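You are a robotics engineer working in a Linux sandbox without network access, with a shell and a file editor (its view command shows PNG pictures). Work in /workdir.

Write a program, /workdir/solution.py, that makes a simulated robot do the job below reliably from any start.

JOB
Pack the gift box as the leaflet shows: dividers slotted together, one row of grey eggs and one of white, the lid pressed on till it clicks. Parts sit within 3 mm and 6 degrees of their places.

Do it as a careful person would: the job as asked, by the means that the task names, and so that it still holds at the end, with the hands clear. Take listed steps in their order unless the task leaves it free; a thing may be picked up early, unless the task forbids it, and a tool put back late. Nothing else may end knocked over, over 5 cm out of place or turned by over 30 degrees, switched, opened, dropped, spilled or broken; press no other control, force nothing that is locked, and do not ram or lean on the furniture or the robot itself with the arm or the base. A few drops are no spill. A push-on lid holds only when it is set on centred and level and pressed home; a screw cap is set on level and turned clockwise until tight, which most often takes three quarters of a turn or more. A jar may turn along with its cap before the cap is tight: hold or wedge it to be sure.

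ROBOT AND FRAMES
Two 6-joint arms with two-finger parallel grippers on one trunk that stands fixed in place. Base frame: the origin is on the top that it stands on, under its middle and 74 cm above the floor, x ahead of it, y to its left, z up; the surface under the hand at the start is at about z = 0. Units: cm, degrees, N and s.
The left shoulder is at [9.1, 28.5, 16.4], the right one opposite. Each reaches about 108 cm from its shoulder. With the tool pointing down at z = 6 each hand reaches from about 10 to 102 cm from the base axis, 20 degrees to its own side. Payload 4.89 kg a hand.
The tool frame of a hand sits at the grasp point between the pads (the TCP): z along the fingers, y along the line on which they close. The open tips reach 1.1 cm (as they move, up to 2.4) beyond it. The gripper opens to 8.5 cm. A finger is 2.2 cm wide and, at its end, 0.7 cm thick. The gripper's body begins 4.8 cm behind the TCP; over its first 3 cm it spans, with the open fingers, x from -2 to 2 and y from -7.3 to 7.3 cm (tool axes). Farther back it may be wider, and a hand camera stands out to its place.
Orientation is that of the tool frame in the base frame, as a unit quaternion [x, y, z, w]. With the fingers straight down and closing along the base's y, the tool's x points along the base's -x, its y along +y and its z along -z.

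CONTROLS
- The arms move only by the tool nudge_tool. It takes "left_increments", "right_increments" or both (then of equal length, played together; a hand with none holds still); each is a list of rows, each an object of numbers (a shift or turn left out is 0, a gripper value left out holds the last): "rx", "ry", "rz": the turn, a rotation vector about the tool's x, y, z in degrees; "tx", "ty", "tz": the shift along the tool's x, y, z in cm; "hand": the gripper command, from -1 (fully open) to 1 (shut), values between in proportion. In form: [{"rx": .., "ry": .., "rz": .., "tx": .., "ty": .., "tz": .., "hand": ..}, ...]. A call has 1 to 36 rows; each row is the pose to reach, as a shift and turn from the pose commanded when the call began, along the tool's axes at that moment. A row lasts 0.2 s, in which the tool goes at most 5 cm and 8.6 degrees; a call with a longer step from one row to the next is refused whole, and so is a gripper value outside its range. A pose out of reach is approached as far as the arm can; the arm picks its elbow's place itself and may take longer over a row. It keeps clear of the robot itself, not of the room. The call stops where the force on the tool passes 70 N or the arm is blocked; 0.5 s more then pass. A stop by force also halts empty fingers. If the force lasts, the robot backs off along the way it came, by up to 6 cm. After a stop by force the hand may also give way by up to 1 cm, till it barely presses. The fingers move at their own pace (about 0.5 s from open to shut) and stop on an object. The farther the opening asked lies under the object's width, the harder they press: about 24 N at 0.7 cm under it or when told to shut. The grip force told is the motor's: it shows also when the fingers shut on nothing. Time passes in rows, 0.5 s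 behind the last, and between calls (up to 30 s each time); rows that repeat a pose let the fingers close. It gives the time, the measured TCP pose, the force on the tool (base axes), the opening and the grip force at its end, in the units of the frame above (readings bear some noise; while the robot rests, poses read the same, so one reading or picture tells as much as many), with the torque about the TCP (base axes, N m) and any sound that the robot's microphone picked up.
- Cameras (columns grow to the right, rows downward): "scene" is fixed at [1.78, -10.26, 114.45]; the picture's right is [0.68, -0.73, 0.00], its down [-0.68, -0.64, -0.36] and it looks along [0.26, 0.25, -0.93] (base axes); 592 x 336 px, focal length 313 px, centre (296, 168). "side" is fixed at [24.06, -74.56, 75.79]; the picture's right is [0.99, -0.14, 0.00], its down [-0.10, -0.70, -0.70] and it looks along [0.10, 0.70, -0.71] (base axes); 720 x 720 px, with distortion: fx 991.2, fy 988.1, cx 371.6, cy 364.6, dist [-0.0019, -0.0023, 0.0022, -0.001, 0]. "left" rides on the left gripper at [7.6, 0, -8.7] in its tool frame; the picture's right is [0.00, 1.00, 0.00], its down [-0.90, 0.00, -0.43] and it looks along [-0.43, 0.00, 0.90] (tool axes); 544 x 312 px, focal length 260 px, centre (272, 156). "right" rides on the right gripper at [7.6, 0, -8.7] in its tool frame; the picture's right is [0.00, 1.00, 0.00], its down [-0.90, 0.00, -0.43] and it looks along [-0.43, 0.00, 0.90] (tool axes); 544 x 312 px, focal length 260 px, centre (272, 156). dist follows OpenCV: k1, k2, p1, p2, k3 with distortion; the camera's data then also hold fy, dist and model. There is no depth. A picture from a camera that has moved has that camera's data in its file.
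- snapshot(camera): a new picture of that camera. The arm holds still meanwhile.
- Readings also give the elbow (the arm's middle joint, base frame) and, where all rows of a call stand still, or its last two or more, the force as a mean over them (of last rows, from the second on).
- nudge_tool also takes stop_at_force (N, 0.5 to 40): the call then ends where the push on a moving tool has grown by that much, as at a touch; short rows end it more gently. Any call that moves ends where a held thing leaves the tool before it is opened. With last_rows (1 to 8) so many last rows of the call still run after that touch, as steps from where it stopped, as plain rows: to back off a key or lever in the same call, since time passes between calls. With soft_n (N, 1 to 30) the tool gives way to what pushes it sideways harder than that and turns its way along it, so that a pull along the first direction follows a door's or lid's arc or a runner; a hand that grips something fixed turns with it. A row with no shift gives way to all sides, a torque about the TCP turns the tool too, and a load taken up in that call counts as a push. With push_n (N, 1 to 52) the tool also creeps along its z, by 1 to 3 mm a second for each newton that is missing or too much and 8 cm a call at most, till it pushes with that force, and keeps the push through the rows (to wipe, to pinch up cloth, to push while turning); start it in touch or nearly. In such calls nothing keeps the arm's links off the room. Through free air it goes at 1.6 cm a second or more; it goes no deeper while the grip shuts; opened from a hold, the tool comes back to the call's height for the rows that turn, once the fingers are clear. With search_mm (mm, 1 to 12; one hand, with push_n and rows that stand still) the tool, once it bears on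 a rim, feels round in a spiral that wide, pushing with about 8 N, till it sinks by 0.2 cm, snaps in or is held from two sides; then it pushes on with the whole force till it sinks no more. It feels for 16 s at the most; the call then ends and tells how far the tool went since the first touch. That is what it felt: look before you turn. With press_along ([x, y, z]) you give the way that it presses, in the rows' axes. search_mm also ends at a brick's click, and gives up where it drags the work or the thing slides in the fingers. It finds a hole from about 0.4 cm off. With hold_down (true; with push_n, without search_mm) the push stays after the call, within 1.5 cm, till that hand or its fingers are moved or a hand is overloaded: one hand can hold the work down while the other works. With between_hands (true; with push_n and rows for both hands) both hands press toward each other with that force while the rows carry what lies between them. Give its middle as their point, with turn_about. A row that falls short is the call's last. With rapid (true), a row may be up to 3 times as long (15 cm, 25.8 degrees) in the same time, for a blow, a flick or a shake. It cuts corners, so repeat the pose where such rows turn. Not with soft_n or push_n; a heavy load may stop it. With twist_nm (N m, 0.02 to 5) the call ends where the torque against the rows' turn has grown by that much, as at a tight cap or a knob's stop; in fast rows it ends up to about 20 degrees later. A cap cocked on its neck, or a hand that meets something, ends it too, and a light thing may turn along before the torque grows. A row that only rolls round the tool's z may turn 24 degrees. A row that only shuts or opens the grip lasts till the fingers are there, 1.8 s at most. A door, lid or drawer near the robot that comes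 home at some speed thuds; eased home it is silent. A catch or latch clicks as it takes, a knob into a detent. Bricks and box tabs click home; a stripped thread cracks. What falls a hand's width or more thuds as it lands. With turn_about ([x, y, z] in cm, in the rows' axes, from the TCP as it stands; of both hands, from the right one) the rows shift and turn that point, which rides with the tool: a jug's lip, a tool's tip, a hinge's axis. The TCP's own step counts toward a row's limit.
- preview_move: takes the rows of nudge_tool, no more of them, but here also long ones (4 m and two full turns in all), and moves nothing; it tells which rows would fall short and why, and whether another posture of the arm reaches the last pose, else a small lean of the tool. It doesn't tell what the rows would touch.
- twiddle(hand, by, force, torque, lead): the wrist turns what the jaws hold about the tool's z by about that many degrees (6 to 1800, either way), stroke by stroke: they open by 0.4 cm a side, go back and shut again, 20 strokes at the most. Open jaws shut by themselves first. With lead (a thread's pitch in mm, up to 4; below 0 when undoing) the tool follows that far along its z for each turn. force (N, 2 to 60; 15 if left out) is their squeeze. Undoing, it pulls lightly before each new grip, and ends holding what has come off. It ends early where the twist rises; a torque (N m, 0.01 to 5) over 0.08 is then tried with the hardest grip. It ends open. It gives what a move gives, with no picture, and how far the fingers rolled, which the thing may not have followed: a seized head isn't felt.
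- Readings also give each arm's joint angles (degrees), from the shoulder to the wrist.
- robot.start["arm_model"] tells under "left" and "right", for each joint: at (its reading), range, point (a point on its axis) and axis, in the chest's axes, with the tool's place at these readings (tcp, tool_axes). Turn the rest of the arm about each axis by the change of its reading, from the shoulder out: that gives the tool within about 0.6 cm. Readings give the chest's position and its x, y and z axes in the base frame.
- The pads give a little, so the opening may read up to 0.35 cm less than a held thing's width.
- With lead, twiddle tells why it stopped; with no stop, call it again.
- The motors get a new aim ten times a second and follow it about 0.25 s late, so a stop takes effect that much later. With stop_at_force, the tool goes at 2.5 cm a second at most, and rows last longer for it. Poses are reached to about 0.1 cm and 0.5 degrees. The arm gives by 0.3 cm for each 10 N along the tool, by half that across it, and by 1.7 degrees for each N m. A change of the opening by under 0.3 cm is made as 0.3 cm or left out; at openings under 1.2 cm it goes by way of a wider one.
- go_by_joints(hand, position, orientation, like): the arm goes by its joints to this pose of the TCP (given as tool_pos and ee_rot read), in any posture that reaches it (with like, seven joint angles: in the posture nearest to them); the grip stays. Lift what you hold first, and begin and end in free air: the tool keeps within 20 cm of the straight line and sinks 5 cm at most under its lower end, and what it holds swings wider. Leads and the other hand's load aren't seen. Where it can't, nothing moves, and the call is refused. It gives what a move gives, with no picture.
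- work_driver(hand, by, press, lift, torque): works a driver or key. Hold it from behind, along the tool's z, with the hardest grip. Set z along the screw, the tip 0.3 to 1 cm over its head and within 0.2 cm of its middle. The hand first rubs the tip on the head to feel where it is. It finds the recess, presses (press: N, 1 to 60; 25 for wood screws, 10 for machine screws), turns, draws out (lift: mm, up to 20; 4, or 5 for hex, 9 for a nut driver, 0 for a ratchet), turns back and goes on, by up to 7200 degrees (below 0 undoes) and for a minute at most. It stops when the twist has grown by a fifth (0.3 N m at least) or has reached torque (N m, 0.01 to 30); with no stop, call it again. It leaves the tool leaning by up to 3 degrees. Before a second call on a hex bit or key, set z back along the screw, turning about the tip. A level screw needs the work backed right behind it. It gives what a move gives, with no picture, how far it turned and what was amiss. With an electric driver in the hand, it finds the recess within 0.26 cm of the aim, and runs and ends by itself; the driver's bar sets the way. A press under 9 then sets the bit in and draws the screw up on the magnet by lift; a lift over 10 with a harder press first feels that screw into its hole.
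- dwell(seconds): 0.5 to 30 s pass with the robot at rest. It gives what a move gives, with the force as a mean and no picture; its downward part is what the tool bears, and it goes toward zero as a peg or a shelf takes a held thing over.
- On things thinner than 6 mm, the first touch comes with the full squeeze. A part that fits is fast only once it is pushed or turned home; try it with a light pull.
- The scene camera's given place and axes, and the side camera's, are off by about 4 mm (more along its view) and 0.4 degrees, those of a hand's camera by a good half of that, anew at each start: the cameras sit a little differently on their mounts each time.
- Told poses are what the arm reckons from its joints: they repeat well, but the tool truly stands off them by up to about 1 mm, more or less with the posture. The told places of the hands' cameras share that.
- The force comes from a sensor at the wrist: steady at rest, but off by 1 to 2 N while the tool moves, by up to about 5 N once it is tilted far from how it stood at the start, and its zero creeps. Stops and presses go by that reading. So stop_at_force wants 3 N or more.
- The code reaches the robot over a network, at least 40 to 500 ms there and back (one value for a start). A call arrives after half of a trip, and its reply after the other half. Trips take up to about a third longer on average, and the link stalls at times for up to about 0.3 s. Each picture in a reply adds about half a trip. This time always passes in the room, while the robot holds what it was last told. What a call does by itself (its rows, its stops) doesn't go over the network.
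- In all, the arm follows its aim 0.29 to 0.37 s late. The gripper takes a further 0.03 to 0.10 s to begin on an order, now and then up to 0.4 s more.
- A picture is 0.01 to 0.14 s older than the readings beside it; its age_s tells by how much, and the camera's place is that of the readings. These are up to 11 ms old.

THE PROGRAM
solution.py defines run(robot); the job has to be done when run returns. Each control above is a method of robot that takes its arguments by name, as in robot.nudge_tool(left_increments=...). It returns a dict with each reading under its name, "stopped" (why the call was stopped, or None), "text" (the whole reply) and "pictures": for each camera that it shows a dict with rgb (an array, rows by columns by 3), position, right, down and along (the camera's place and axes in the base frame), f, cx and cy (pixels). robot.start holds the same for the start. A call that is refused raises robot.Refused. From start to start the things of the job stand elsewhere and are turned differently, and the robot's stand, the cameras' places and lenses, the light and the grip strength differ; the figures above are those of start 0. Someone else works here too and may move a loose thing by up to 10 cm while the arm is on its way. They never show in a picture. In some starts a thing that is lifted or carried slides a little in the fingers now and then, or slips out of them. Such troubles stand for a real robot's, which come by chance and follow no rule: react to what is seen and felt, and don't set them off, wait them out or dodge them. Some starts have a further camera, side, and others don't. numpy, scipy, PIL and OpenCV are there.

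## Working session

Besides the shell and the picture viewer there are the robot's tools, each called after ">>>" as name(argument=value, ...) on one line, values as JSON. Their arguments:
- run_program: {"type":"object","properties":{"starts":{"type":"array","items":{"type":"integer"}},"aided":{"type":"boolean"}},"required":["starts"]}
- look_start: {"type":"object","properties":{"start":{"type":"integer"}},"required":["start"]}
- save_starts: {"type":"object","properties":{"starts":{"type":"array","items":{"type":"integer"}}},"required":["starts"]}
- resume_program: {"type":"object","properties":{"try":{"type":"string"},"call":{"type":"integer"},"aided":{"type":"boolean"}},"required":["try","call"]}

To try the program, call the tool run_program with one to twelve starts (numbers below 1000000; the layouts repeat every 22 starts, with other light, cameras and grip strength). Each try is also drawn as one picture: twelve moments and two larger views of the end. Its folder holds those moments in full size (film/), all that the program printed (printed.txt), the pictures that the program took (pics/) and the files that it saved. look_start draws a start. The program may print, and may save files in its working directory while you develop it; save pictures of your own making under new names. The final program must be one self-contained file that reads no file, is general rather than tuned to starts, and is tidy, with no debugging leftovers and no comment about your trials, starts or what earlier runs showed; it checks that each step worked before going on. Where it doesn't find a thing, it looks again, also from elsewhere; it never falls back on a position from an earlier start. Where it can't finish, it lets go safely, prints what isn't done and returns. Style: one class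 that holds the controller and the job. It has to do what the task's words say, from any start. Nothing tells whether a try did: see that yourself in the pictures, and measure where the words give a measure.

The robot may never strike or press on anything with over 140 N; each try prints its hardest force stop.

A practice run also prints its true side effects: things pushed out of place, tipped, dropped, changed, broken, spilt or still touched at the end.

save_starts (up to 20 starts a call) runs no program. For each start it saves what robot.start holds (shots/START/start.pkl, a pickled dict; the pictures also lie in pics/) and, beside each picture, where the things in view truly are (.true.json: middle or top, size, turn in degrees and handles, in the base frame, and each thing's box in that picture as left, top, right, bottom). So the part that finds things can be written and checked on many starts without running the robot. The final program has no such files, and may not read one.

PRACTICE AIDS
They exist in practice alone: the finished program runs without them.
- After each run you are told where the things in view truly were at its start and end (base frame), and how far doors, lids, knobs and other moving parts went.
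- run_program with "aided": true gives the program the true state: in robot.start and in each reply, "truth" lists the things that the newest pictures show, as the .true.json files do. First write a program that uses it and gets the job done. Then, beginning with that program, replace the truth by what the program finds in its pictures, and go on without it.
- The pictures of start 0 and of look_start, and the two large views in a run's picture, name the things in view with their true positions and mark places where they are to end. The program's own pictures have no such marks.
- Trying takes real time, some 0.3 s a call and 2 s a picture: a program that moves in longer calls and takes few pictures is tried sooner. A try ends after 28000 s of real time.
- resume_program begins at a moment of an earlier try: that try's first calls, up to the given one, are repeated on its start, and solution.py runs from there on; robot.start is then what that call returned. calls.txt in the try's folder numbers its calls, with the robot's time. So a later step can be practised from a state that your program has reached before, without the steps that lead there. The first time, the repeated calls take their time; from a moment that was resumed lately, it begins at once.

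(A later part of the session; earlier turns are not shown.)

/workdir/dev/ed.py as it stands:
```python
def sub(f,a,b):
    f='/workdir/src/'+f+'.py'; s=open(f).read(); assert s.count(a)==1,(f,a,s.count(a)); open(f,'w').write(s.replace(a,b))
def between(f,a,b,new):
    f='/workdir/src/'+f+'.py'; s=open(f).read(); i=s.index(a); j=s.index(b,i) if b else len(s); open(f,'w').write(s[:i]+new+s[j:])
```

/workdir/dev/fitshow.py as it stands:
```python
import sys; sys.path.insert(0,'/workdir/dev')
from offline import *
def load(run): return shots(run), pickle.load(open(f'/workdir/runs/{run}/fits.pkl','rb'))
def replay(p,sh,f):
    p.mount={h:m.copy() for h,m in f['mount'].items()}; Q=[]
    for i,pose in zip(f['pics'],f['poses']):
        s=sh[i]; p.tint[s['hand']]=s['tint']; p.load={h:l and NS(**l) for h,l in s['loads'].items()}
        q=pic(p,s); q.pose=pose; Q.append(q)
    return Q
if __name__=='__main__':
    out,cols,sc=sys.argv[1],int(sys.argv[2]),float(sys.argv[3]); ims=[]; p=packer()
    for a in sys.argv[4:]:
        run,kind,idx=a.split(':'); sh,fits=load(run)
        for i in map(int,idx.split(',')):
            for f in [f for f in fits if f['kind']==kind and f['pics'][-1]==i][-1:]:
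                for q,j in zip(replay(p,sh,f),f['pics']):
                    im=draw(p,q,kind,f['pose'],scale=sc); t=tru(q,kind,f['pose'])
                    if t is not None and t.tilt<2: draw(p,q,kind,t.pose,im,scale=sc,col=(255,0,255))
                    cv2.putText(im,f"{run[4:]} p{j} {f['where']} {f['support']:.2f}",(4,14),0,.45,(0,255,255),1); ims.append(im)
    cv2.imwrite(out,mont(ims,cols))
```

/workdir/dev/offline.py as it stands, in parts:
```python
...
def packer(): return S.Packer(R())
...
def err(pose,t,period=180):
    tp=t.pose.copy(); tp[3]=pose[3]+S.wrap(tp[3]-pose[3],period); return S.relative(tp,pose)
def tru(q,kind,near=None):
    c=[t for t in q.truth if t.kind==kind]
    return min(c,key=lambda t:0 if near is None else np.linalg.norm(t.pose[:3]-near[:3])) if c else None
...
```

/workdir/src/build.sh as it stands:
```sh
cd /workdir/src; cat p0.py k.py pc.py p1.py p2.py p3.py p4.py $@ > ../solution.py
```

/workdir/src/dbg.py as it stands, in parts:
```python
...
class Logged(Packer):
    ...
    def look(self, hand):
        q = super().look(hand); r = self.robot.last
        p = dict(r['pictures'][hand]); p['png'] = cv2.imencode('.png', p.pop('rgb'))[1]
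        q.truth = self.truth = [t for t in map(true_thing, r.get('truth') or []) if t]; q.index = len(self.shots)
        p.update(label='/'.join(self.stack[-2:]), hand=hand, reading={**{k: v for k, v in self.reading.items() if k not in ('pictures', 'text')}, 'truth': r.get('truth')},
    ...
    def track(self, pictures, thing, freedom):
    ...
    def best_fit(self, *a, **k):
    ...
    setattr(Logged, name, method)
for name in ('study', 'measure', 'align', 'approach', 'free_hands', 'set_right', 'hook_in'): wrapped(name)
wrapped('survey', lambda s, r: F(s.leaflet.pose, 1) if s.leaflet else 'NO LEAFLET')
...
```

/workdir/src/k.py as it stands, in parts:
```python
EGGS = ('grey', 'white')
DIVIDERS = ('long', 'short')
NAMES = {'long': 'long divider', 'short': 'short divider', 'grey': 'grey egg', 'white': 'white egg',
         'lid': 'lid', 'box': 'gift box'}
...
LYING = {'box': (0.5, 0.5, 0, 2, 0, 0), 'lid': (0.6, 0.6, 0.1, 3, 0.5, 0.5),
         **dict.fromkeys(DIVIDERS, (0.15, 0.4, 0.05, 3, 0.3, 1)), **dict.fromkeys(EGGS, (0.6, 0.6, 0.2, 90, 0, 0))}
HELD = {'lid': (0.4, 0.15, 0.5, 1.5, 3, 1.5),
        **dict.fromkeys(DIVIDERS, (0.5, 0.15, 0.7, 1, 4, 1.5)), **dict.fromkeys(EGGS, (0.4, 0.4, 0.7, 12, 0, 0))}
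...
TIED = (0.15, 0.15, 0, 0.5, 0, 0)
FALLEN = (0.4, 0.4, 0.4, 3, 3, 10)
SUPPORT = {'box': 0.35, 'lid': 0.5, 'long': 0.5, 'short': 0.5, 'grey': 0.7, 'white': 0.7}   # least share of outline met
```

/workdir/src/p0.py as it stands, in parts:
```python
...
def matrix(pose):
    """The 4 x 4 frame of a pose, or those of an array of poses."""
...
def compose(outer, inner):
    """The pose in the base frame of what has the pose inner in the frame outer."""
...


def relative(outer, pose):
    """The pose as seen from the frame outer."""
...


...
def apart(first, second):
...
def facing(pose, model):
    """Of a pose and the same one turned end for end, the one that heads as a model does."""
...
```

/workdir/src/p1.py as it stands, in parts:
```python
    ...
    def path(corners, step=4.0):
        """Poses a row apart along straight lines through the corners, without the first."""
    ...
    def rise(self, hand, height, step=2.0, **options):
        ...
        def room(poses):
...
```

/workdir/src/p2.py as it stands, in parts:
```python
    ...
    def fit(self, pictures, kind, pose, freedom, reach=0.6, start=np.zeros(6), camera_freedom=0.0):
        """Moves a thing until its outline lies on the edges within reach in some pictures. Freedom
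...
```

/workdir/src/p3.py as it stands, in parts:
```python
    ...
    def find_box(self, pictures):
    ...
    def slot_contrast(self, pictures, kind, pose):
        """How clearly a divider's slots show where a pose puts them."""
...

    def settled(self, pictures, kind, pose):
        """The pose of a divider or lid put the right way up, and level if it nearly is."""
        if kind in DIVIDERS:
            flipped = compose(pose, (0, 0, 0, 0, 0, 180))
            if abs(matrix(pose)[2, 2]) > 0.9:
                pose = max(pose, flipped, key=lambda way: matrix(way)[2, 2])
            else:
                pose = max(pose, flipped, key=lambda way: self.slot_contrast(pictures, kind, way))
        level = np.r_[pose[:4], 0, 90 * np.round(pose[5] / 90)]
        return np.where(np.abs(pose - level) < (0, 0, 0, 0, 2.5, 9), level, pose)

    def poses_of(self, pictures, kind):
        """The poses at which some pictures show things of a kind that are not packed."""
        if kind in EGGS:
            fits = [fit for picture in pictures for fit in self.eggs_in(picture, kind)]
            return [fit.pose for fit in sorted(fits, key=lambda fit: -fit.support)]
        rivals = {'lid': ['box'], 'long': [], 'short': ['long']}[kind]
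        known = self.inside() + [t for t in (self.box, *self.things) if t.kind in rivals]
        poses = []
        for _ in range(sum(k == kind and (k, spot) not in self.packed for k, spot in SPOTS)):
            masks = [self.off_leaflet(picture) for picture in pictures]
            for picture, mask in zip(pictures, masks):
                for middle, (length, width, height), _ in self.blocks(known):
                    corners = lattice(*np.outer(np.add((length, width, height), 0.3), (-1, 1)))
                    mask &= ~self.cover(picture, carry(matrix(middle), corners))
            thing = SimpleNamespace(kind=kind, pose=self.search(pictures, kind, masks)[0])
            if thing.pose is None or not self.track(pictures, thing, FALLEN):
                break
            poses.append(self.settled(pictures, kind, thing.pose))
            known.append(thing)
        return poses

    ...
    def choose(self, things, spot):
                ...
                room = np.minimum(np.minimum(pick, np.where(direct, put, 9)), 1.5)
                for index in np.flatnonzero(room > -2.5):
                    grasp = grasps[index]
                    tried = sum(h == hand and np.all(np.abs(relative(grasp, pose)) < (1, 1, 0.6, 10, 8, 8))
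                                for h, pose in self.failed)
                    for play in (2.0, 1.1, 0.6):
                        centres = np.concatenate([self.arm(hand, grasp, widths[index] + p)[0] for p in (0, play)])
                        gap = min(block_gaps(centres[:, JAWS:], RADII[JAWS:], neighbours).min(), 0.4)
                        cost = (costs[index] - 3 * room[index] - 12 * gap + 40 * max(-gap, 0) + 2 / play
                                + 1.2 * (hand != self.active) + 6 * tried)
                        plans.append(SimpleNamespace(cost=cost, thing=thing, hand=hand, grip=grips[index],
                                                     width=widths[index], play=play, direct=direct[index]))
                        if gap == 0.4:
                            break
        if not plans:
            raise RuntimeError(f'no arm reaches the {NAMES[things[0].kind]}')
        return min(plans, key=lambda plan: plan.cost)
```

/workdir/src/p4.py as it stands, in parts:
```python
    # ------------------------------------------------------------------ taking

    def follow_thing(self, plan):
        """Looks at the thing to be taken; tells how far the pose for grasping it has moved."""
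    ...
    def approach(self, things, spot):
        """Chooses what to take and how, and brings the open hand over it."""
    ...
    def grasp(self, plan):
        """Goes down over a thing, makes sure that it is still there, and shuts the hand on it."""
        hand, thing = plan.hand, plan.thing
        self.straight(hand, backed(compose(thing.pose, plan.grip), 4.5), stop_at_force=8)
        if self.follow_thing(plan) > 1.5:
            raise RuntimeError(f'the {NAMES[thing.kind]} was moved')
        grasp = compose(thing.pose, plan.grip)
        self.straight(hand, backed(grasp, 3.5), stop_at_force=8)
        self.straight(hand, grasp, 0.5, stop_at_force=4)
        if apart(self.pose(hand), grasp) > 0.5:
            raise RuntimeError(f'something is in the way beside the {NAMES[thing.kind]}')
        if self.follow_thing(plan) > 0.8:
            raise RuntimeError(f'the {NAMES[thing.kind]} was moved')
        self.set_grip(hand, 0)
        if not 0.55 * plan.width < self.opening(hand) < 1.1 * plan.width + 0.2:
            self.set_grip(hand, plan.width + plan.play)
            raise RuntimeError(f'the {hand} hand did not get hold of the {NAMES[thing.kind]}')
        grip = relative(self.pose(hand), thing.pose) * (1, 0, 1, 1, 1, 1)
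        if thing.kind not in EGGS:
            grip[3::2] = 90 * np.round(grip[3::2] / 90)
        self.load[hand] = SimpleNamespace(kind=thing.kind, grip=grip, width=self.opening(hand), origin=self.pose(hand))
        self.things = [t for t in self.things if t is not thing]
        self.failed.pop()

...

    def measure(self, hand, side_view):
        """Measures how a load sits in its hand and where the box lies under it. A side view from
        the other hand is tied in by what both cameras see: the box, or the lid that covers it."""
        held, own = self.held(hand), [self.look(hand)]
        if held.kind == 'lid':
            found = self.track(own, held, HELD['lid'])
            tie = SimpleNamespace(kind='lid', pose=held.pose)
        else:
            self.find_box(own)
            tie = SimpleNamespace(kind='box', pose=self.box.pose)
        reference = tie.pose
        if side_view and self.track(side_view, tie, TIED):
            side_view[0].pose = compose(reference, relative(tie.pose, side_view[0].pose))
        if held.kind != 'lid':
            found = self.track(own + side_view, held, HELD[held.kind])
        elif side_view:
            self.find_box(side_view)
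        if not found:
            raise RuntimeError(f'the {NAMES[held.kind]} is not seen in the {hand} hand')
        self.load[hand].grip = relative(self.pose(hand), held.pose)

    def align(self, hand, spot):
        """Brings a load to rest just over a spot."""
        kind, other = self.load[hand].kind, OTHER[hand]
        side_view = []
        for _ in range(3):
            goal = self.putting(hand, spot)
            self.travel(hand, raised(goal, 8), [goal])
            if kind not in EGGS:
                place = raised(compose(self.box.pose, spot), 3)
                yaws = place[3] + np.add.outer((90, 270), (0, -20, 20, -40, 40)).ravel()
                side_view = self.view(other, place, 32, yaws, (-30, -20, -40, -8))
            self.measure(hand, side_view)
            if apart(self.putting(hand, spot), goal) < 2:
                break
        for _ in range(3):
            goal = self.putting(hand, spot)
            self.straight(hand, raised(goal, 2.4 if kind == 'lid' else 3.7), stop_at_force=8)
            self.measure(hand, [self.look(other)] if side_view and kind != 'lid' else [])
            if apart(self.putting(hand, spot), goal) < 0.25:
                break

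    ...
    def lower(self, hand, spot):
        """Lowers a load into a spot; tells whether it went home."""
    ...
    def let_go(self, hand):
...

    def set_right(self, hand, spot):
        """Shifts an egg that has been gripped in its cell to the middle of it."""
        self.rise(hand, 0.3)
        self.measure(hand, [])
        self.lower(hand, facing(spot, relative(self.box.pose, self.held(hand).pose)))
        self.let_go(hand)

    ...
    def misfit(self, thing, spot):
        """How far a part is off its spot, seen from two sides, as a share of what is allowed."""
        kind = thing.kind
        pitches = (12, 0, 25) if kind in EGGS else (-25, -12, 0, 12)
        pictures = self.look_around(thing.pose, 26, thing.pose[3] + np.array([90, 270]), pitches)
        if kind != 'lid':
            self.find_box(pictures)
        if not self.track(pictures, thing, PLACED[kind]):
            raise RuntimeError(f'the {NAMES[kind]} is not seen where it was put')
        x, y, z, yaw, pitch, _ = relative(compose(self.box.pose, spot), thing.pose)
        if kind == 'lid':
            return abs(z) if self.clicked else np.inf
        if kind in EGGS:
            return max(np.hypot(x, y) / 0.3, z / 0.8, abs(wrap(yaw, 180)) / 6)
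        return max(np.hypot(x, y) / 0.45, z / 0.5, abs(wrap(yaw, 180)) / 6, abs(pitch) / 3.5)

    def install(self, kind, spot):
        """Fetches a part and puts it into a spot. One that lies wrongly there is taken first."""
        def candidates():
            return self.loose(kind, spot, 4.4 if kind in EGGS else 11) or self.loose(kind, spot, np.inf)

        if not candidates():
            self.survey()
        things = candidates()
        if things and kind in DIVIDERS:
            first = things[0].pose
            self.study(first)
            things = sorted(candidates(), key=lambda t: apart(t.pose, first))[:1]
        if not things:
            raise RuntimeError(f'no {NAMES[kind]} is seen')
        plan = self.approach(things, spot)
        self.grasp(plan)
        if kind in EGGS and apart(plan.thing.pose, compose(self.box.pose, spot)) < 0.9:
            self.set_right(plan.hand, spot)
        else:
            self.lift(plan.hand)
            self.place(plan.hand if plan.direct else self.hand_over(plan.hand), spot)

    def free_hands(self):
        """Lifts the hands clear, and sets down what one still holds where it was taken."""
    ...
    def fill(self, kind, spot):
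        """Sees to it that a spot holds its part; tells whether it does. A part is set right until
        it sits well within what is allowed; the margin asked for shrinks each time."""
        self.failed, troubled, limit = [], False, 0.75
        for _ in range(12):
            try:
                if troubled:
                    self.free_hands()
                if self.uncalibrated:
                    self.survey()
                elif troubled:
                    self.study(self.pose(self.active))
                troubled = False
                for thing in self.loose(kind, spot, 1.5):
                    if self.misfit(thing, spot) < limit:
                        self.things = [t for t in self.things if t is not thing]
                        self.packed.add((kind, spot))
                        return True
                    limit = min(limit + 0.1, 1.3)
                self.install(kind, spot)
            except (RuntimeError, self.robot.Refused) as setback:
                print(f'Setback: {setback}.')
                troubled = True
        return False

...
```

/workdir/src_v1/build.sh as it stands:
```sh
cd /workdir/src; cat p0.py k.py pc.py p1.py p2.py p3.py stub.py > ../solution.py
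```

View /tmp/a.png

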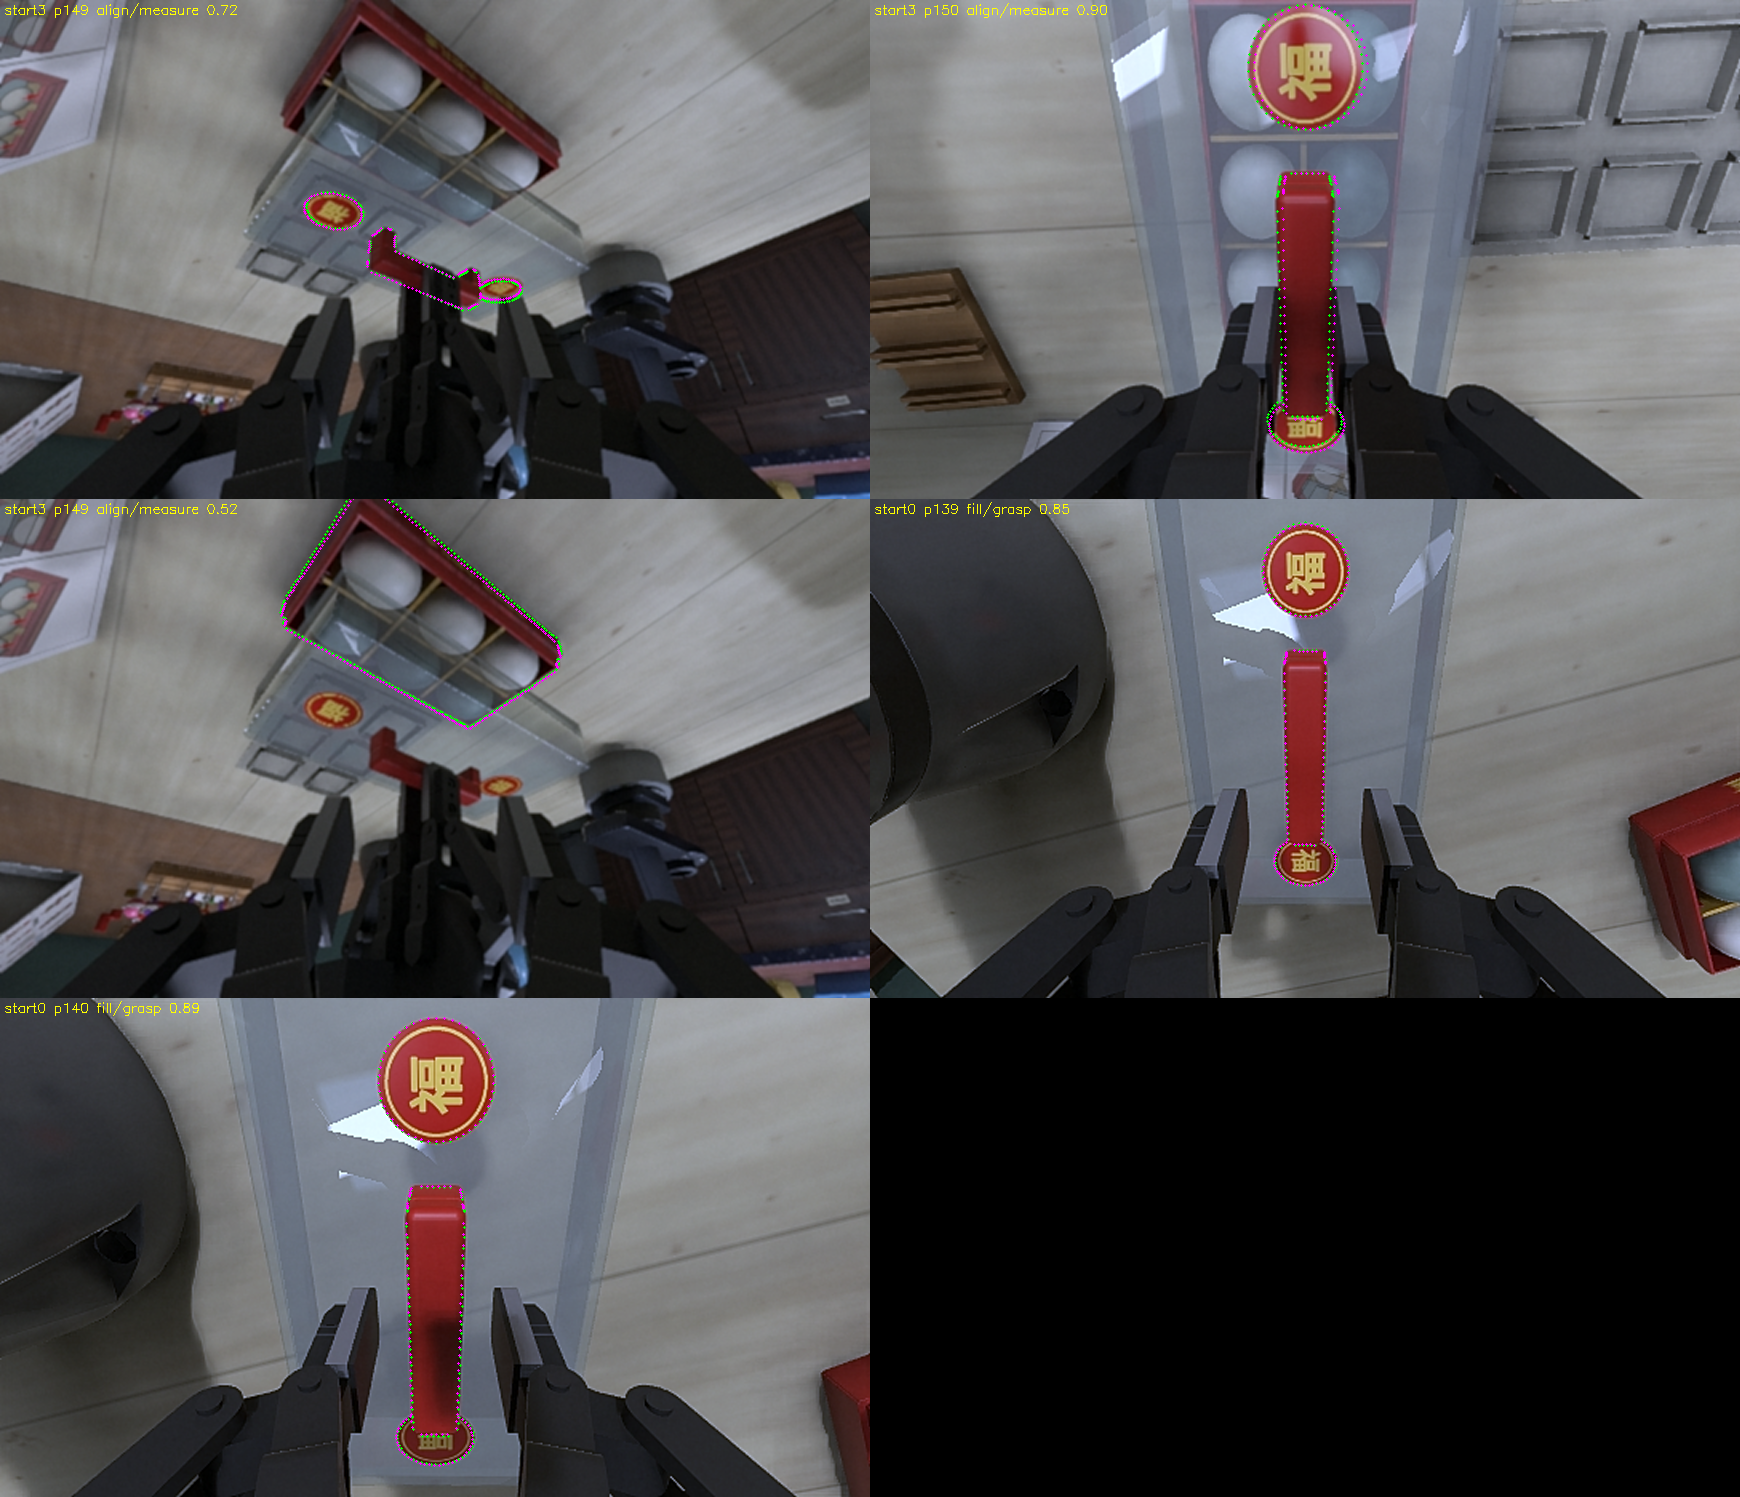

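```bash
cd /workdir && python - <<'E'
import sys; sys.path.insert(0,'/workdir/dev')
from fitshow import *
p=packer()
for run in ('011_start0','011_start3'):
    sh,fits=load(run)
    for f in fits:
        s=sh[f['pics'][0]]
        if f['kind']=='box' and 'measure' in f['where'] and any(l and l['kind']=='lid' for l in s['loads'].values()):
            q=replay(p,sh,f)[0]; q.pose=p.pose(q.hand); r=p.best_fit([q],'box',f['before'],S.LYING['box']); t=tru(q,'box')
            print(run,f['pics'],err(f['before'],t),'%.2f'%r.support,err(r.pose,t))
E
python - <<'E'
import sys; sys.path.insert(0,'/workdir/dev')
from ed import *
between('p4','    def measure(self','    def align','''    def measure(self, hand, side_view):
        """Measures how a load sits in its hand and where the box lies under it. A side view from
        the other hand shows the box that a lid covers. For a divider it shows height and slope,
        once it is tied in by the box that both cameras see."""
        held, own = self.held(hand), [self.look(hand)]
        if held.kind == 'lid':
            before, pictures = self.box.pose, own
            if side_view:
                self.find_box(side_view)
                change = relative(before, self.box.pose)
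                self.box.pose = compose(before, change * (0.4 if np.linalg.norm(change[:3]) < 0.3 else 1))
        else:
            self.find_box(own)
            tie, pictures = SimpleNamespace(kind='box', pose=self.box.pose), own + side_view
            if side_view and self.track(side_view, tie, TIED):
                side_view[0].pose = compose(self.box.pose, relative(tie.pose, side_view[0].pose))
        if not self.track(pictures, held, HELD[held.kind]):
            raise RuntimeError(f'the {NAMES[held.kind]} is not seen in the {hand} hand')
        self.load[hand].grip = relative(self.pose(hand), held.pose)

''')
between('p4','    def set_right','    # ------------------------------------------------------------','''    def set_right(self, hand, pose, spot):
        """Shifts an egg that has been gripped where it lay in its cell to the middle of the cell."""
        self.load[hand].grip = relative(self.pose(hand), np.r_[pose[:2], spot[2], pose[3], 0, 0]) * (1, 0, 1, 1, 1, 1)
        self.rise(hand, 0.3)
        self.lower(hand, facing(spot, relative(self.box.pose, pose)))
        self.let_go(hand)

''')
sub('p4','''        plan = self.approach(things, spot)
        self.grasp(plan)
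        if kind in EGGS and apart(plan.thing.pose, compose(self.box.pose, spot)) < 0.9:
            self.set_right(plan.hand, spot)
''','''        measured = things[0].pose
        plan = self.approach(things, spot)
        self.grasp(plan)
        if kind in EGGS and max(apart(measured, plan.thing.pose), apart(measured, compose(self.box.pose, spot))) < 0.9:
            self.set_right(plan.hand, measured, spot)
''')
sub('p4',"        if self.follow_thing(plan) > 0.8:","        if thing.kind not in DIVIDERS and self.follow_thing(plan) > 0.8:")
sub('p4',"max(np.hypot(x, y) / 0.45, z / 0.5,","max(abs(x) / 1.0, abs(y) / 0.35, z / 0.5,")
sub('k',"(0.15, 0.4, 0.05, 3, 0.3, 1)","(0, 0.4, 0.05, 3, 0.3, 1)")
sub('k',"'long': 0.5, 'short': 0.5","'long': 0.45, 'short': 0.45")
sub('p3',"(costs[index] - 3 * room[index] - 12 * gap","(costs[index] - 3 * room[index] + 5 * max(-room[index], 0) - 12 * gap")
between('p3','    def settled','    def poses_of','''    def settled(self, pictures, kind, pose):
        """The pose of a divider or lid put the right way up, and level if that fits as well."""
        level = np.r_[pose[:4], 0, 90 * np.round(pose[5] / 90)]
        plain = self.best_fit(pictures, kind, level, (0.4, 0.6, 0.4, 3, 0, 0))
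        if plain.support > self.fit(pictures, kind, pose, np.zeros(6), 0.3).support - 0.08:
            pose = plain.pose
        if kind == 'lid':
            return pose
        ways = pose, compose(pose, (0, 0, 0, 0, 0, 180))
        if abs(matrix(pose)[2, 2]) > 0.9:
            return max(ways, key=lambda way: matrix(way)[2, 2])
        return max(ways, key=lambda way: self.slot_contrast(pictures, kind, way))

''')
sub('p4','''                break
        self.free_hands()
''','''                break
        for _ in range(3):
            try:
                return self.free_hands()
            except (RuntimeError, self.robot.Refused) as setback:
                print(f'Setback: {setback}.')
''')
sub('dbg',"'set_right', ","'set_right', 'lift', ")
E
sh src/build.sh dbg.py; python -c "import solution"
```

```text
011_start0 [141] [-0.04  0.01  0.    0.42  0.    0.  ] 0.58 [-0.01  0.03  0.    0.49  0.    0.  ]
011_start3 [149] [0.05 0.05 0.   0.45 0.   0.  ] 0.52 [0.03 0.01 0.   0.57 0.   0.  ]
011_start3 [152] [ 0.2  -0.23  0.    0.4   0.    0.  ] 0.52 [0.01 0.01 0.   0.6  0.   0.  ]
011_start3 [155] [ 0.12 -0.22  0.    0.27  0.    0.  ] 0.51 [-0.02  0.04  0.    0.59  0.    0.  ]
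```

>>> run_program(starts=[5,11,8,1], aided=true)

```text
start 5: the program ran to its end; ended at 1323 s after 548 calls; force stops 0; side effects: none; picture: runs/012_start5/film.png
truly, at the start (base frame, cm): gift box middle [25.4, -12.9, 1.7], turned -156.0 degrees; long divider middle [44.7, -35.2, 2.4], turned -79.0 degrees; short divider middle [36.5, -36.7, 2.4], turned -79.0 degrees; short divider middle [40.6, -36.0, 2.4], turned -79.0 degrees; grey duck egg middle [14.7, 15.9, 2.3], turned -61.0 degrees; grey duck egg middle [28.5, 9.5, 2.7], turned -90.0 degrees; grey duck egg middle [40.0, 34.7, 2.3], turned 100.0 degrees; white duck egg middle [48.8, 16.3, 2.3], turned -112.0 degrees; white duck egg middle [18.3, 29.9, 2.3], turned 49.0 degrees; white duck egg middle [43.8, -9.7, 2.3], turned -20.0 degrees; clear lid middle [23.5, -38.7, 3.1], turned -89.0 degrees; leaflet middle [62.5, -10.6, 13.3], turned -87.0 degrees; divider stand middle [40.6, -36.0, 1.0], turned -79.0 degrees; egg flat middle [32.2, 17.0, 0.6], turned -90.0 degrees
truly, at the end (base frame, cm): gift box middle [25.6, -12.9, 1.7], turned -157.0 degrees; long divider middle [25.6, -12.9, 1.8], turned -157.0 degrees; short divider middle [28.5, -11.7, 1.8], turned -67.0 degrees; short divider middle [22.7, -14.2, 1.8], turned -66.0 degrees; grey duck egg middle [30.3, -8.0, 2.7], turned 20.0 degrees; grey duck egg middle [24.5, -10.5, 2.7], turned -157.0 degrees; grey duck egg middle [18.8, -12.9, 2.7], turned 23.0 degrees; white duck egg middle [32.3, -12.8, 2.7], turned 24.0 degrees; white duck egg middle [26.6, -15.2, 2.7], turned 25.0 degrees; white duck egg middle [20.9, -17.8, 2.7], turned 25.0 degrees; clear lid middle [25.6, -12.9, 5.1], turned -157.0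 degrees; divider stand middle [40.5, -36.0, 1.0], turned -80.0 degrees; leaflet middle [62.5, -10.6, 13.3], turned -87.0 degrees; egg flat middle [32.2, 17.0, 0.6], turned -90.0 degrees
Setback: the white egg is not seen in the right hand.
Setback: the white egg is not seen in the right hand.
Setback: the white egg is not seen in the right hand.
Setback: the white egg is not seen in the right hand.
Setback: the white egg is not seen in the right hand.
Setback: the right arm fell short.

start 11: the program ran to its end; ended at 1120 s after 484 calls; force stops 0; side effects: none; picture: runs/012_start11/film.png
truly, at the start (base frame, cm): gift box middle [26.2, -5.0, 1.7], turned -90.0 degrees; long divider middle [42.2, -30.2, 2.4], turned -73.0 degrees; short divider middle [34.2, -32.6, 2.4], turned -73.0 degrees; short divider middle [38.2, -31.4, 2.4], turned -73.0 degrees; grey duck egg middle [46.7, 26.1, 2.3], turned 111.0 degrees; grey duck egg middle [13.1, -1.1, 2.3], turned 82.0 degrees; grey duck egg middle [39.6, 40.2, 2.3], turned 172.0 degrees; white duck egg middle [39.9, 4.1, 2.3], turned 67.0 degrees; white duck egg middle [17.1, 12.2, 2.3], turned 89.0 degrees; white duck egg middle [37.9, -9.5, 2.3], turned -84.0 degrees; clear lid middle [22.6, -38.6, 3.1], turned 84.0 degrees; divider stand middle [38.2, -31.4, 1.0], turned -73.0 degrees; leaflet middle [56.6, -2.1, 13.3], turned -90.0 degrees; egg flat middle [27.2, 22.0, 0.6], turned -90.0 degrees
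truly, at the end (base frame, cm): gift box middle [26.2, -4.9, 1.7], turned -90.0 degrees; long divider middle [26.2, -4.9, 1.8], turned -90.0 degrees; short divider middle [26.1, -1.8, 1.8], turned 1.0 degrees; short divider middle [26.2, -8.0, 1.8], turned 0.0 degrees; grey duck egg middle [23.6, -11.1, 2.7], turned 95.0 degrees; grey duck egg middle [23.5, -5.0, 2.7], turned 91.0 degrees; grey duck egg middle [23.5, 1.3, 2.7], turned 89.0 degrees; white duck egg middle [28.8, -4.7, 2.7], turned 90.0 degrees; white duck egg middle [28.9, -11.0, 2.7], turned 90.0 degrees; white duck egg middle [28.8, 1.4, 2.7], turned -90.0 degrees; clear lid middle [26.2, -4.9, 5.1], turned 90.0 degrees; egg flat middle [27.2, 22.0, 0.6], turned -90.0 degrees; divider stand middle [38.2, -31.4, 1.0], turned -73.0 degrees; leaflet middle [56.6, -2.1, 13.3], turned -90.0 degrees
Setback: the box is not seen.
Setback: the box is not seen.
Setback: the box is not seen.

start 8: the program ran to its end; ended at 899 s after 409 calls; force stops 0; side effects: none; picture: runs/012_start8/film.png
truly, at the start (base frame, cm): gift box middle [22.5, 4.4, 1.7], turned 114.0 degrees; long divider middle [48.4, -14.0, 2.4], turned -90.0 degrees; short divider middle [40.0, -14.0, 2.4], turned -90.0 degrees; short divider middle [44.2, -14.0, 2.4], turned -90.0 degrees; grey duck egg middle [36.6, 45.1, 2.7], turned 144.0 degrees; grey duck egg middle [36.5, 29.8, 2.7], turned -146.0 degrees; grey duck egg middle [47.2, 34.4, 2.3], turned 170.0 degrees; white duck egg middle [39.3, 18.1, 2.3], turned -26.0 degrees; white duck egg middle [9.4, 25.0, 2.3], turned -86.0 degrees; white duck egg middle [44.2, 2.7, 2.3], turned -49.0 degrees; clear lid middle [19.8, -20.3, 3.1], turned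 81.0 degrees; leaflet middle [61.6, 7.1, 13.3], turned -90.0 degrees; divider stand middle [44.2, -14.0, 1.0], turned -90.0 degrees; egg flat middle [32.2, 37.0, 0.6], turned -90.0 degrees
truly, at the end (base frame, cm): gift box middle [22.7, 4.6, 1.7], turned 114.0 degrees; long divider middle [22.7, 4.5, 1.8], turned -66.0 degrees; short divider middle [21.5, 7.4, 1.8], turned -156.0 degrees; short divider middle [24.0, 1.7, 1.8], turned -157.0 degrees; grey duck egg middle [25.1, 5.7, 2.7], turned 113.0 degrees; grey duck egg middle [27.6, 0.0, 2.7], turned -65.0 degrees; grey duck egg middle [22.7, 11.4, 2.7], turned 114.0 degrees; white duck egg middle [17.9, 9.1, 2.7], turned -65.0 degrees; white duck egg middle [20.3, 3.5, 2.7], turned -65.0 degrees; white duck egg middle [22.8, -2.3, 2.7], turned -66.0 degrees; clear lid middle [22.7, 4.6, 5.1], turned 114.0 degrees; divider stand middle [44.3, -14.0, 1.0], turned -90.0 degrees; leaflet middle [61.6, 7.1, 13.3], turned -90.0 degrees; egg flat middle [32.3, 37.0, 0.6], turned -90.0 degrees
Setback: the grey egg is not seen in the left hand.

start 1: the program ran to its end; ended at 802 s after 376 calls; force stops 0; side effects: none; picture: runs/012_start1/film.png
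truly, at the start (base frame, cm): gift box middle [28.3, -1.4, 1.7], turned 2.0 degrees; long divider middle [44.3, -29.5, 2.4], turned -90.0 degrees; short divider middle [35.9, -29.5, 2.4], turned -90.0 degrees; short divider middle [40.1, -29.5, 2.4], turned -90.0 degrees; grey duck egg middle [39.9, 25.4, 2.3], turned 89.0 degrees; grey duck egg middle [27.0, 39.6, 2.3], turned 31.0 degrees; grey duck egg middle [10.6, -7.8, 2.3], turned -10.0 degrees; white duck egg middle [43.3, 21.6, 2.3], turned -57.0 degrees; white duck egg middle [44.0, 34.5, 2.3], turned 26.0 degrees; white duck egg middle [36.0, -14.0, 2.3], turned -46.0 degrees; clear lid middle [16.4, -24.7, 3.1], turned -29.0 degrees; leaflet middle [58.6, -2.6, 13.3], turned -89.0 degrees; egg flat middle [27.2, 22.0, 0.6], turned -90.0 degrees; divider stand middle [40.1, -29.5, 1.0], turned -90.0 degrees
truly, at the end (base frame, cm): gift box middle [28.2, -1.5, 1.7], turned 2.0 degrees; long divider middle [28.2, -1.5, 1.8], turned -178.0 degrees; short divider middle [31.4, -1.3, 1.8], turned -87.0 degrees; short divider middle [25.1, -1.6, 1.8], turned -88.0 degrees; grey duck egg middle [28.1, 1.2, 2.7], turned 1.0 degrees; grey duck egg middle [21.8, 0.9, 2.7], turned 1.0 degrees; grey duck egg middle [34.5, 1.4, 2.7], turned 3.0 degrees; white duck egg middle [34.6, -4.0, 2.7], turned 1.0 degrees; white duck egg middle [28.3, -4.2, 2.7], turned 2.0 degrees; white duck egg middle [22.0, -4.4, 2.7], turned 3.0 degrees; clear lid middle [28.2, -1.5, 5.1], turned 2.0 degrees; divider stand middle [40.1, -29.5, 1.0], turned -89.0 degrees; leaflet middle [58.6, -2.6, 13.3], turned -89.0 degrees; egg flat middle [27.2, 22.0, 0.6], turned -90.0 degrees
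Setback: the box is not seen.
```

```bash
cd /workdir && ls runs/012_start5 runs/012_start5/film | head -40; cat runs/012_start5/printed.txt | head -3; cat > dev/lg.sh <<'E'
for r in "$@"; do echo "#### $r"; grep -E "SETBACK|misfit [a-z]+ (0.[6-9]|[1-9i])|lower False| NO [01]|hand_over|thud" /workdir/runs/$r/log.txt | grep -v "take_stock lid" | sed 's/ cpu [0-9]*$//; s/  */ /g' | cut -c1-170; done
E
sh dev/lg.sh 012_start5 012_start11 012_start8 012_start1
```

```text
runs/012_start5:
calls.txt
film
film.png
fits.pkl
log.txt
pics
printed.txt
shots.pkl
solution.py

runs/012_start5/film:
00_0s.png
01_38s.png
02_85s.png
03_143s.png
04_201s.png
05_288s.png
06_456s.png
07_641s.png
08_836s.png
09_980s.png
10_1151s.png
11_1323s.png
Setback: the white egg is not seen in the right hand.
Setback: the white egg is not seen in the right hand.
Setback: the white egg is not seen in the right hand.
#### 012_start5
 87.1 c38 p14 survey/take_stock long n7 NO 0.44 [45.0 -34.8 0.9 107.5 -32.9 -20.6] err [0.30 -0.38 -1.48 6.45] tilt 0
 475.5 c188 p61 misfit grey 0.80 [0.06 0.04 0.13 -175.23 0.00 0.00] true [0.09 -0.00 0.05 5.00]
 574.8 c233 p73 misfit grey 0.63 [-0.00 -0.04 0.22 -3.79 0.00 0.00] true [-0.06 -0.04 0.05 -3.00]
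 719.8 c299 p93 align/measure white n1 NO 0.66 [32.4 -12.8 6.4 21.6 -0.2 -0.1] err [0.01 0.03 -0.05 -0.36] tilt 0
 719.8 c299 p93 SETBACK in ['fill', 'align', 'measure'] the white egg is not seen in the right hand
 776.5 c324 p101 align/measure white n1 NO 0.56 [32.2 -12.8 6.3 21.6 -0.1 -0.3] err [0.05 -0.01 -0.07 -0.43] tilt 0
 776.5 c324 p101 SETBACK in ['fill', 'align', 'measure'] the white egg is not seen in the right hand
 833.0 c349 p109 align/measure white n1 NO 0.56 [32.3 -12.9 6.5 22.0 0.1 0.2] err [-0.02 -0.00 0.00 -0.99] tilt 0
 833.0 c349 p109 SETBACK in ['fill', 'align', 'measure'] the white egg is not seen in the right hand
 890.1 c374 p117 align/measure white n1 NO 0.65 [32.3 -12.8 6.3 22.5 -0.1 -0.1] err [0.02 0.09 -0.10 0.52] tilt 1
 890.1 c374 p117 SETBACK in ['fill', 'align', 'measure'] the white egg is not seen in the right hand
 943.5 c397 p124 align/measure white n1 NO 0.66 [32.2 -12.9 11.2 25.3 0.3 -0.2] err [0.03 0.02 -0.05 -1.67] tilt 1
 943.5 c397 p124 SETBACK in ['fill', 'align', 'measure'] the white egg is not seen in the right hand
1106.9 c468 p145 misfit grey 0.69 [0.00 0.02 0.33 -4.16 0.00 0.00] true [-0.02 0.05 0.05 -3.00]
1215.3 c507 p156 SETBACK in ['fill', 'align'] the right arm fell short
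#### 012_start11
 77.4 c35 p14 survey/calibrate box n4 NO 0.31 [26.2 -5.1 0.0 89.9 0.0 0.0] err [-0.14 -0.02 0.00 -0.06] tilt 0
 77.4 c35 p14 survey/calibrate box n4 NO 0.31 [26.2 -5.1 0.0 89.9 0.0 0.0] err [-0.14 -0.02 0.00 -0.06] tilt 0
 77.4 c35 p14 SETBACK in ['fill', 'survey', 'calibrate'] the box is not seen
 127.3 c58 p25 survey/calibrate box n4 NO 0.32 [26.2 -4.9 0.0 89.9 0.0 0.0] err [0.12 0.01 0.00 -0.11] tilt 0
 127.3 c58 p25 survey/calibrate box n4 NO 0.31 [26.2 -5.2 0.0 89.9 0.0 0.0] err [-0.16 0.01 0.00 -0.12] tilt 0
 127.3 c58 p25 SETBACK in ['fill', 'survey', 'calibrate'] the box is not seen
 182.0 c82 p36 survey/calibrate box n4 NO 0.31 [26.2 -4.9 0.0 90.0 0.0 0.0] err [0.10 -0.01 0.00 -0.04] tilt 0
 182.0 c82 p36 survey/calibrate box n4 NO 0.31 [26.2 -5.2 0.0 90.0 0.0 0.0] err [-0.17 -0.01 0.00 -0.05] tilt 0
 182.0 c82 p36 SETBACK in ['fill', 'survey', 'calibrate'] the box is not seen
 669.1 c290 p102 misfit grey 0.98 [0.16 -0.07 0.78 -5.16 0.00 0.00] true [0.10 -0.02 0.05 1.00]
 708.7 c309 p107 misfit grey 1.28 [-0.11 -0.05 0.26 7.70 0.00 0.00] true [-0.10 -0.02 0.05 7.00]
 907.4 c403 p135 misfit grey 1.01 [0.13 0.01 0.60 -6.04 0.00 0.00] true [0.16 0.08 0.05 -1.00]
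 953.1 c423 p140 misfit grey 0.80 [-0.03 0.02 0.27 4.77 0.00 0.00] true [0.06 -0.02 0.05 5.00]
#### 012_start8
 507.0 c221 p68 align/measure grey n1 NO 0.68 [25.0 5.5 6.4 -70.6 0.1 0.1] err [-0.15 -0.24 0.16 -3.60] tilt 4
 507.0 c221 p68 SETBACK in ['fill', 'align', 'measure'] the grey egg is not seen in the left hand
 576.3 c255 p78 misfit grey 1.11 [0.33 -0.01 0.36 -1.40 0.00 0.00] true [0.29 -0.01 0.05 -3.00]
#### 012_start1
 75.1 c36 p14 survey/calibrate box n4 NO 0.35 [28.3 -1.4 0.0 1.9 0.0 0.0] err [-0.04 -0.00 0.00 -0.12] tilt 0
 75.1 c36 p14 survey/calibrate box n4 NO 0.33 [28.0 -1.4 0.0 -177.7 0.0 0.0] err [0.26 -0.06 0.00 0.32] tilt 0
 75.1 c36 p14 SETBACK in ['fill', 'survey', 'calibrate'] the box is not seen
```

```bash
cd /workdir && python dev/fitshow.py /tmp/a.png 2 1.6 012_start5:white:93,101 012_start11:grey:102,135 012_start8:grey:68; grep -B7 -A22 "fell short" runs/012_start5/log.txt | cut -c1-180
```

```text
1168.8 c492 p153 misfit white 0.32 [-0.02 0.03 0.25 1.47 0.00 0.00] true [0.02 0.11 0.05 2.00] cpu 0
1168.8 c492 p153 fill ======== white (0, -2.62) True cpu 0
1168.8 c492 p153 choose lid left grip [0.0 0.0 7.1 0.0 0.0 0.0] play 2.0 cost -5.9 direct True cpu 0
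1193.9 c498 p154     fill/approach lid n1 OK 0.92 [23.5 -38.8 0.0 91.0 -0.2 0.0] err [-0.06 0.02 0.02 -0.02] tilt 0
1197.9 c500 p155     fill/grasp lid n1 OK 0.88 [23.5 -38.8 0.1 90.8 0.6 -0.0] err [-0.09 0.02 0.09 -0.20] tilt 0
1202.9 c503 p156     fill/grasp lid n1 OK 0.85 [23.5 -38.8 0.1 90.8 0.6 0.0] err [-0.07 0.01 0.05 -0.22] tilt 0
1204.8 c504 p156 grasp opening 1.6 [0.05 -0.00 -7.11 -0.00 -0.47 0.00] cpu 0
1215.3 c507 p156 SETBACK in ['fill', 'align'] the right arm fell short
1249.2 c519 p159     study/take_stock lid n3 OK 0.91 [23.4 -38.7 -0.1 -88.8 -0.1 -0.6] err [0.03 -0.08 -0.08 0.25] tilt 0
1249.2 c519 p159 take_stock 
        lid [23.5 -38.7 -0.1 -88.8 0.0 0.0] err [0.02 -0.02 -0.07 0.18] tilt 0 cpu 1
1249.2 c519 p159 choose lid left grip [0.0 0.0 7.1 0.0 0.0 0.0] play 2.0 cost -7.1 direct True cpu 0
1255.1 c522 p160     fill/approach lid n1 OK 0.85 [23.5 -38.7 0.0 -89.0 -0.0 0.2] err [-0.02 0.01 0.00 0.02] tilt 0
1259.1 c524 p161     fill/grasp lid n1 OK 0.90 [23.5 -38.7 0.1 -89.1 1.1 0.4] err [-0.02 -0.01 0.12 -0.09] tilt 0
1264.2 c527 p162     fill/grasp lid n1 OK 0.87 [23.5 -38.7 0.1 -89.0 0.9 0.3] err [0.02 -0.00 0.07 -0.01] tilt 0
1266.2 c528 p162 grasp opening 1.6 [0.07 -0.00 -7.07 -0.00 -0.30 -0.00] cpu 0
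1286.4 c535 p164     align/measure box n1 OK 0.54 [25.6 -12.9 0.0 23.2 0.0 0.0] err [0.00 0.01 0.00 0.19] tilt 0
1286.4 c535 p164     align/measure lid n1 OK 0.76 [25.5 -12.9 9.7 -156.7 -0.1 0.3] err [0.04 -0.05 0.09 0.26] tilt 1
1290.9 c537 p165     align/measure lid n1 OK 0.76 [25.6 -12.8 4.4 -156.7 0.4 -0.5] err [-0.00 -0.04 0.11 0.29] tilt 1
1295.7 c539 p165     stop ['lower'] left {'stop_at_force': 6} [25.60 -12.86 9.56 -156.82 0.63 0.36]  
1298.2 c540 p165     stop ['lower'] left {'stop_at_force': 28} [25.57 -12.90 9.41 -156.82 0.79 0.16] snap 
1298.2 c540 p165 lower True off [-0.04 0.03 0.15 0.14 0.78 -0.16] cpu 0
1322.3 c548 p167     fill/misfit lid n2 OK 0.87 [25.5 -12.9 2.0 -156.4 -0.5 -1.0] err [0.06 -0.08 -0.03 0.59] tilt 0
1322.3 c548 p167 misfit lid 0.03 [-0.06 0.02 -0.03 -179.66 -0.53 -0.95] true [0.00 -0.00 -0.00 -0.00] cpu 0
1322.3 c548 p167 fill ======== lid (0, 0) True cpu 5
```

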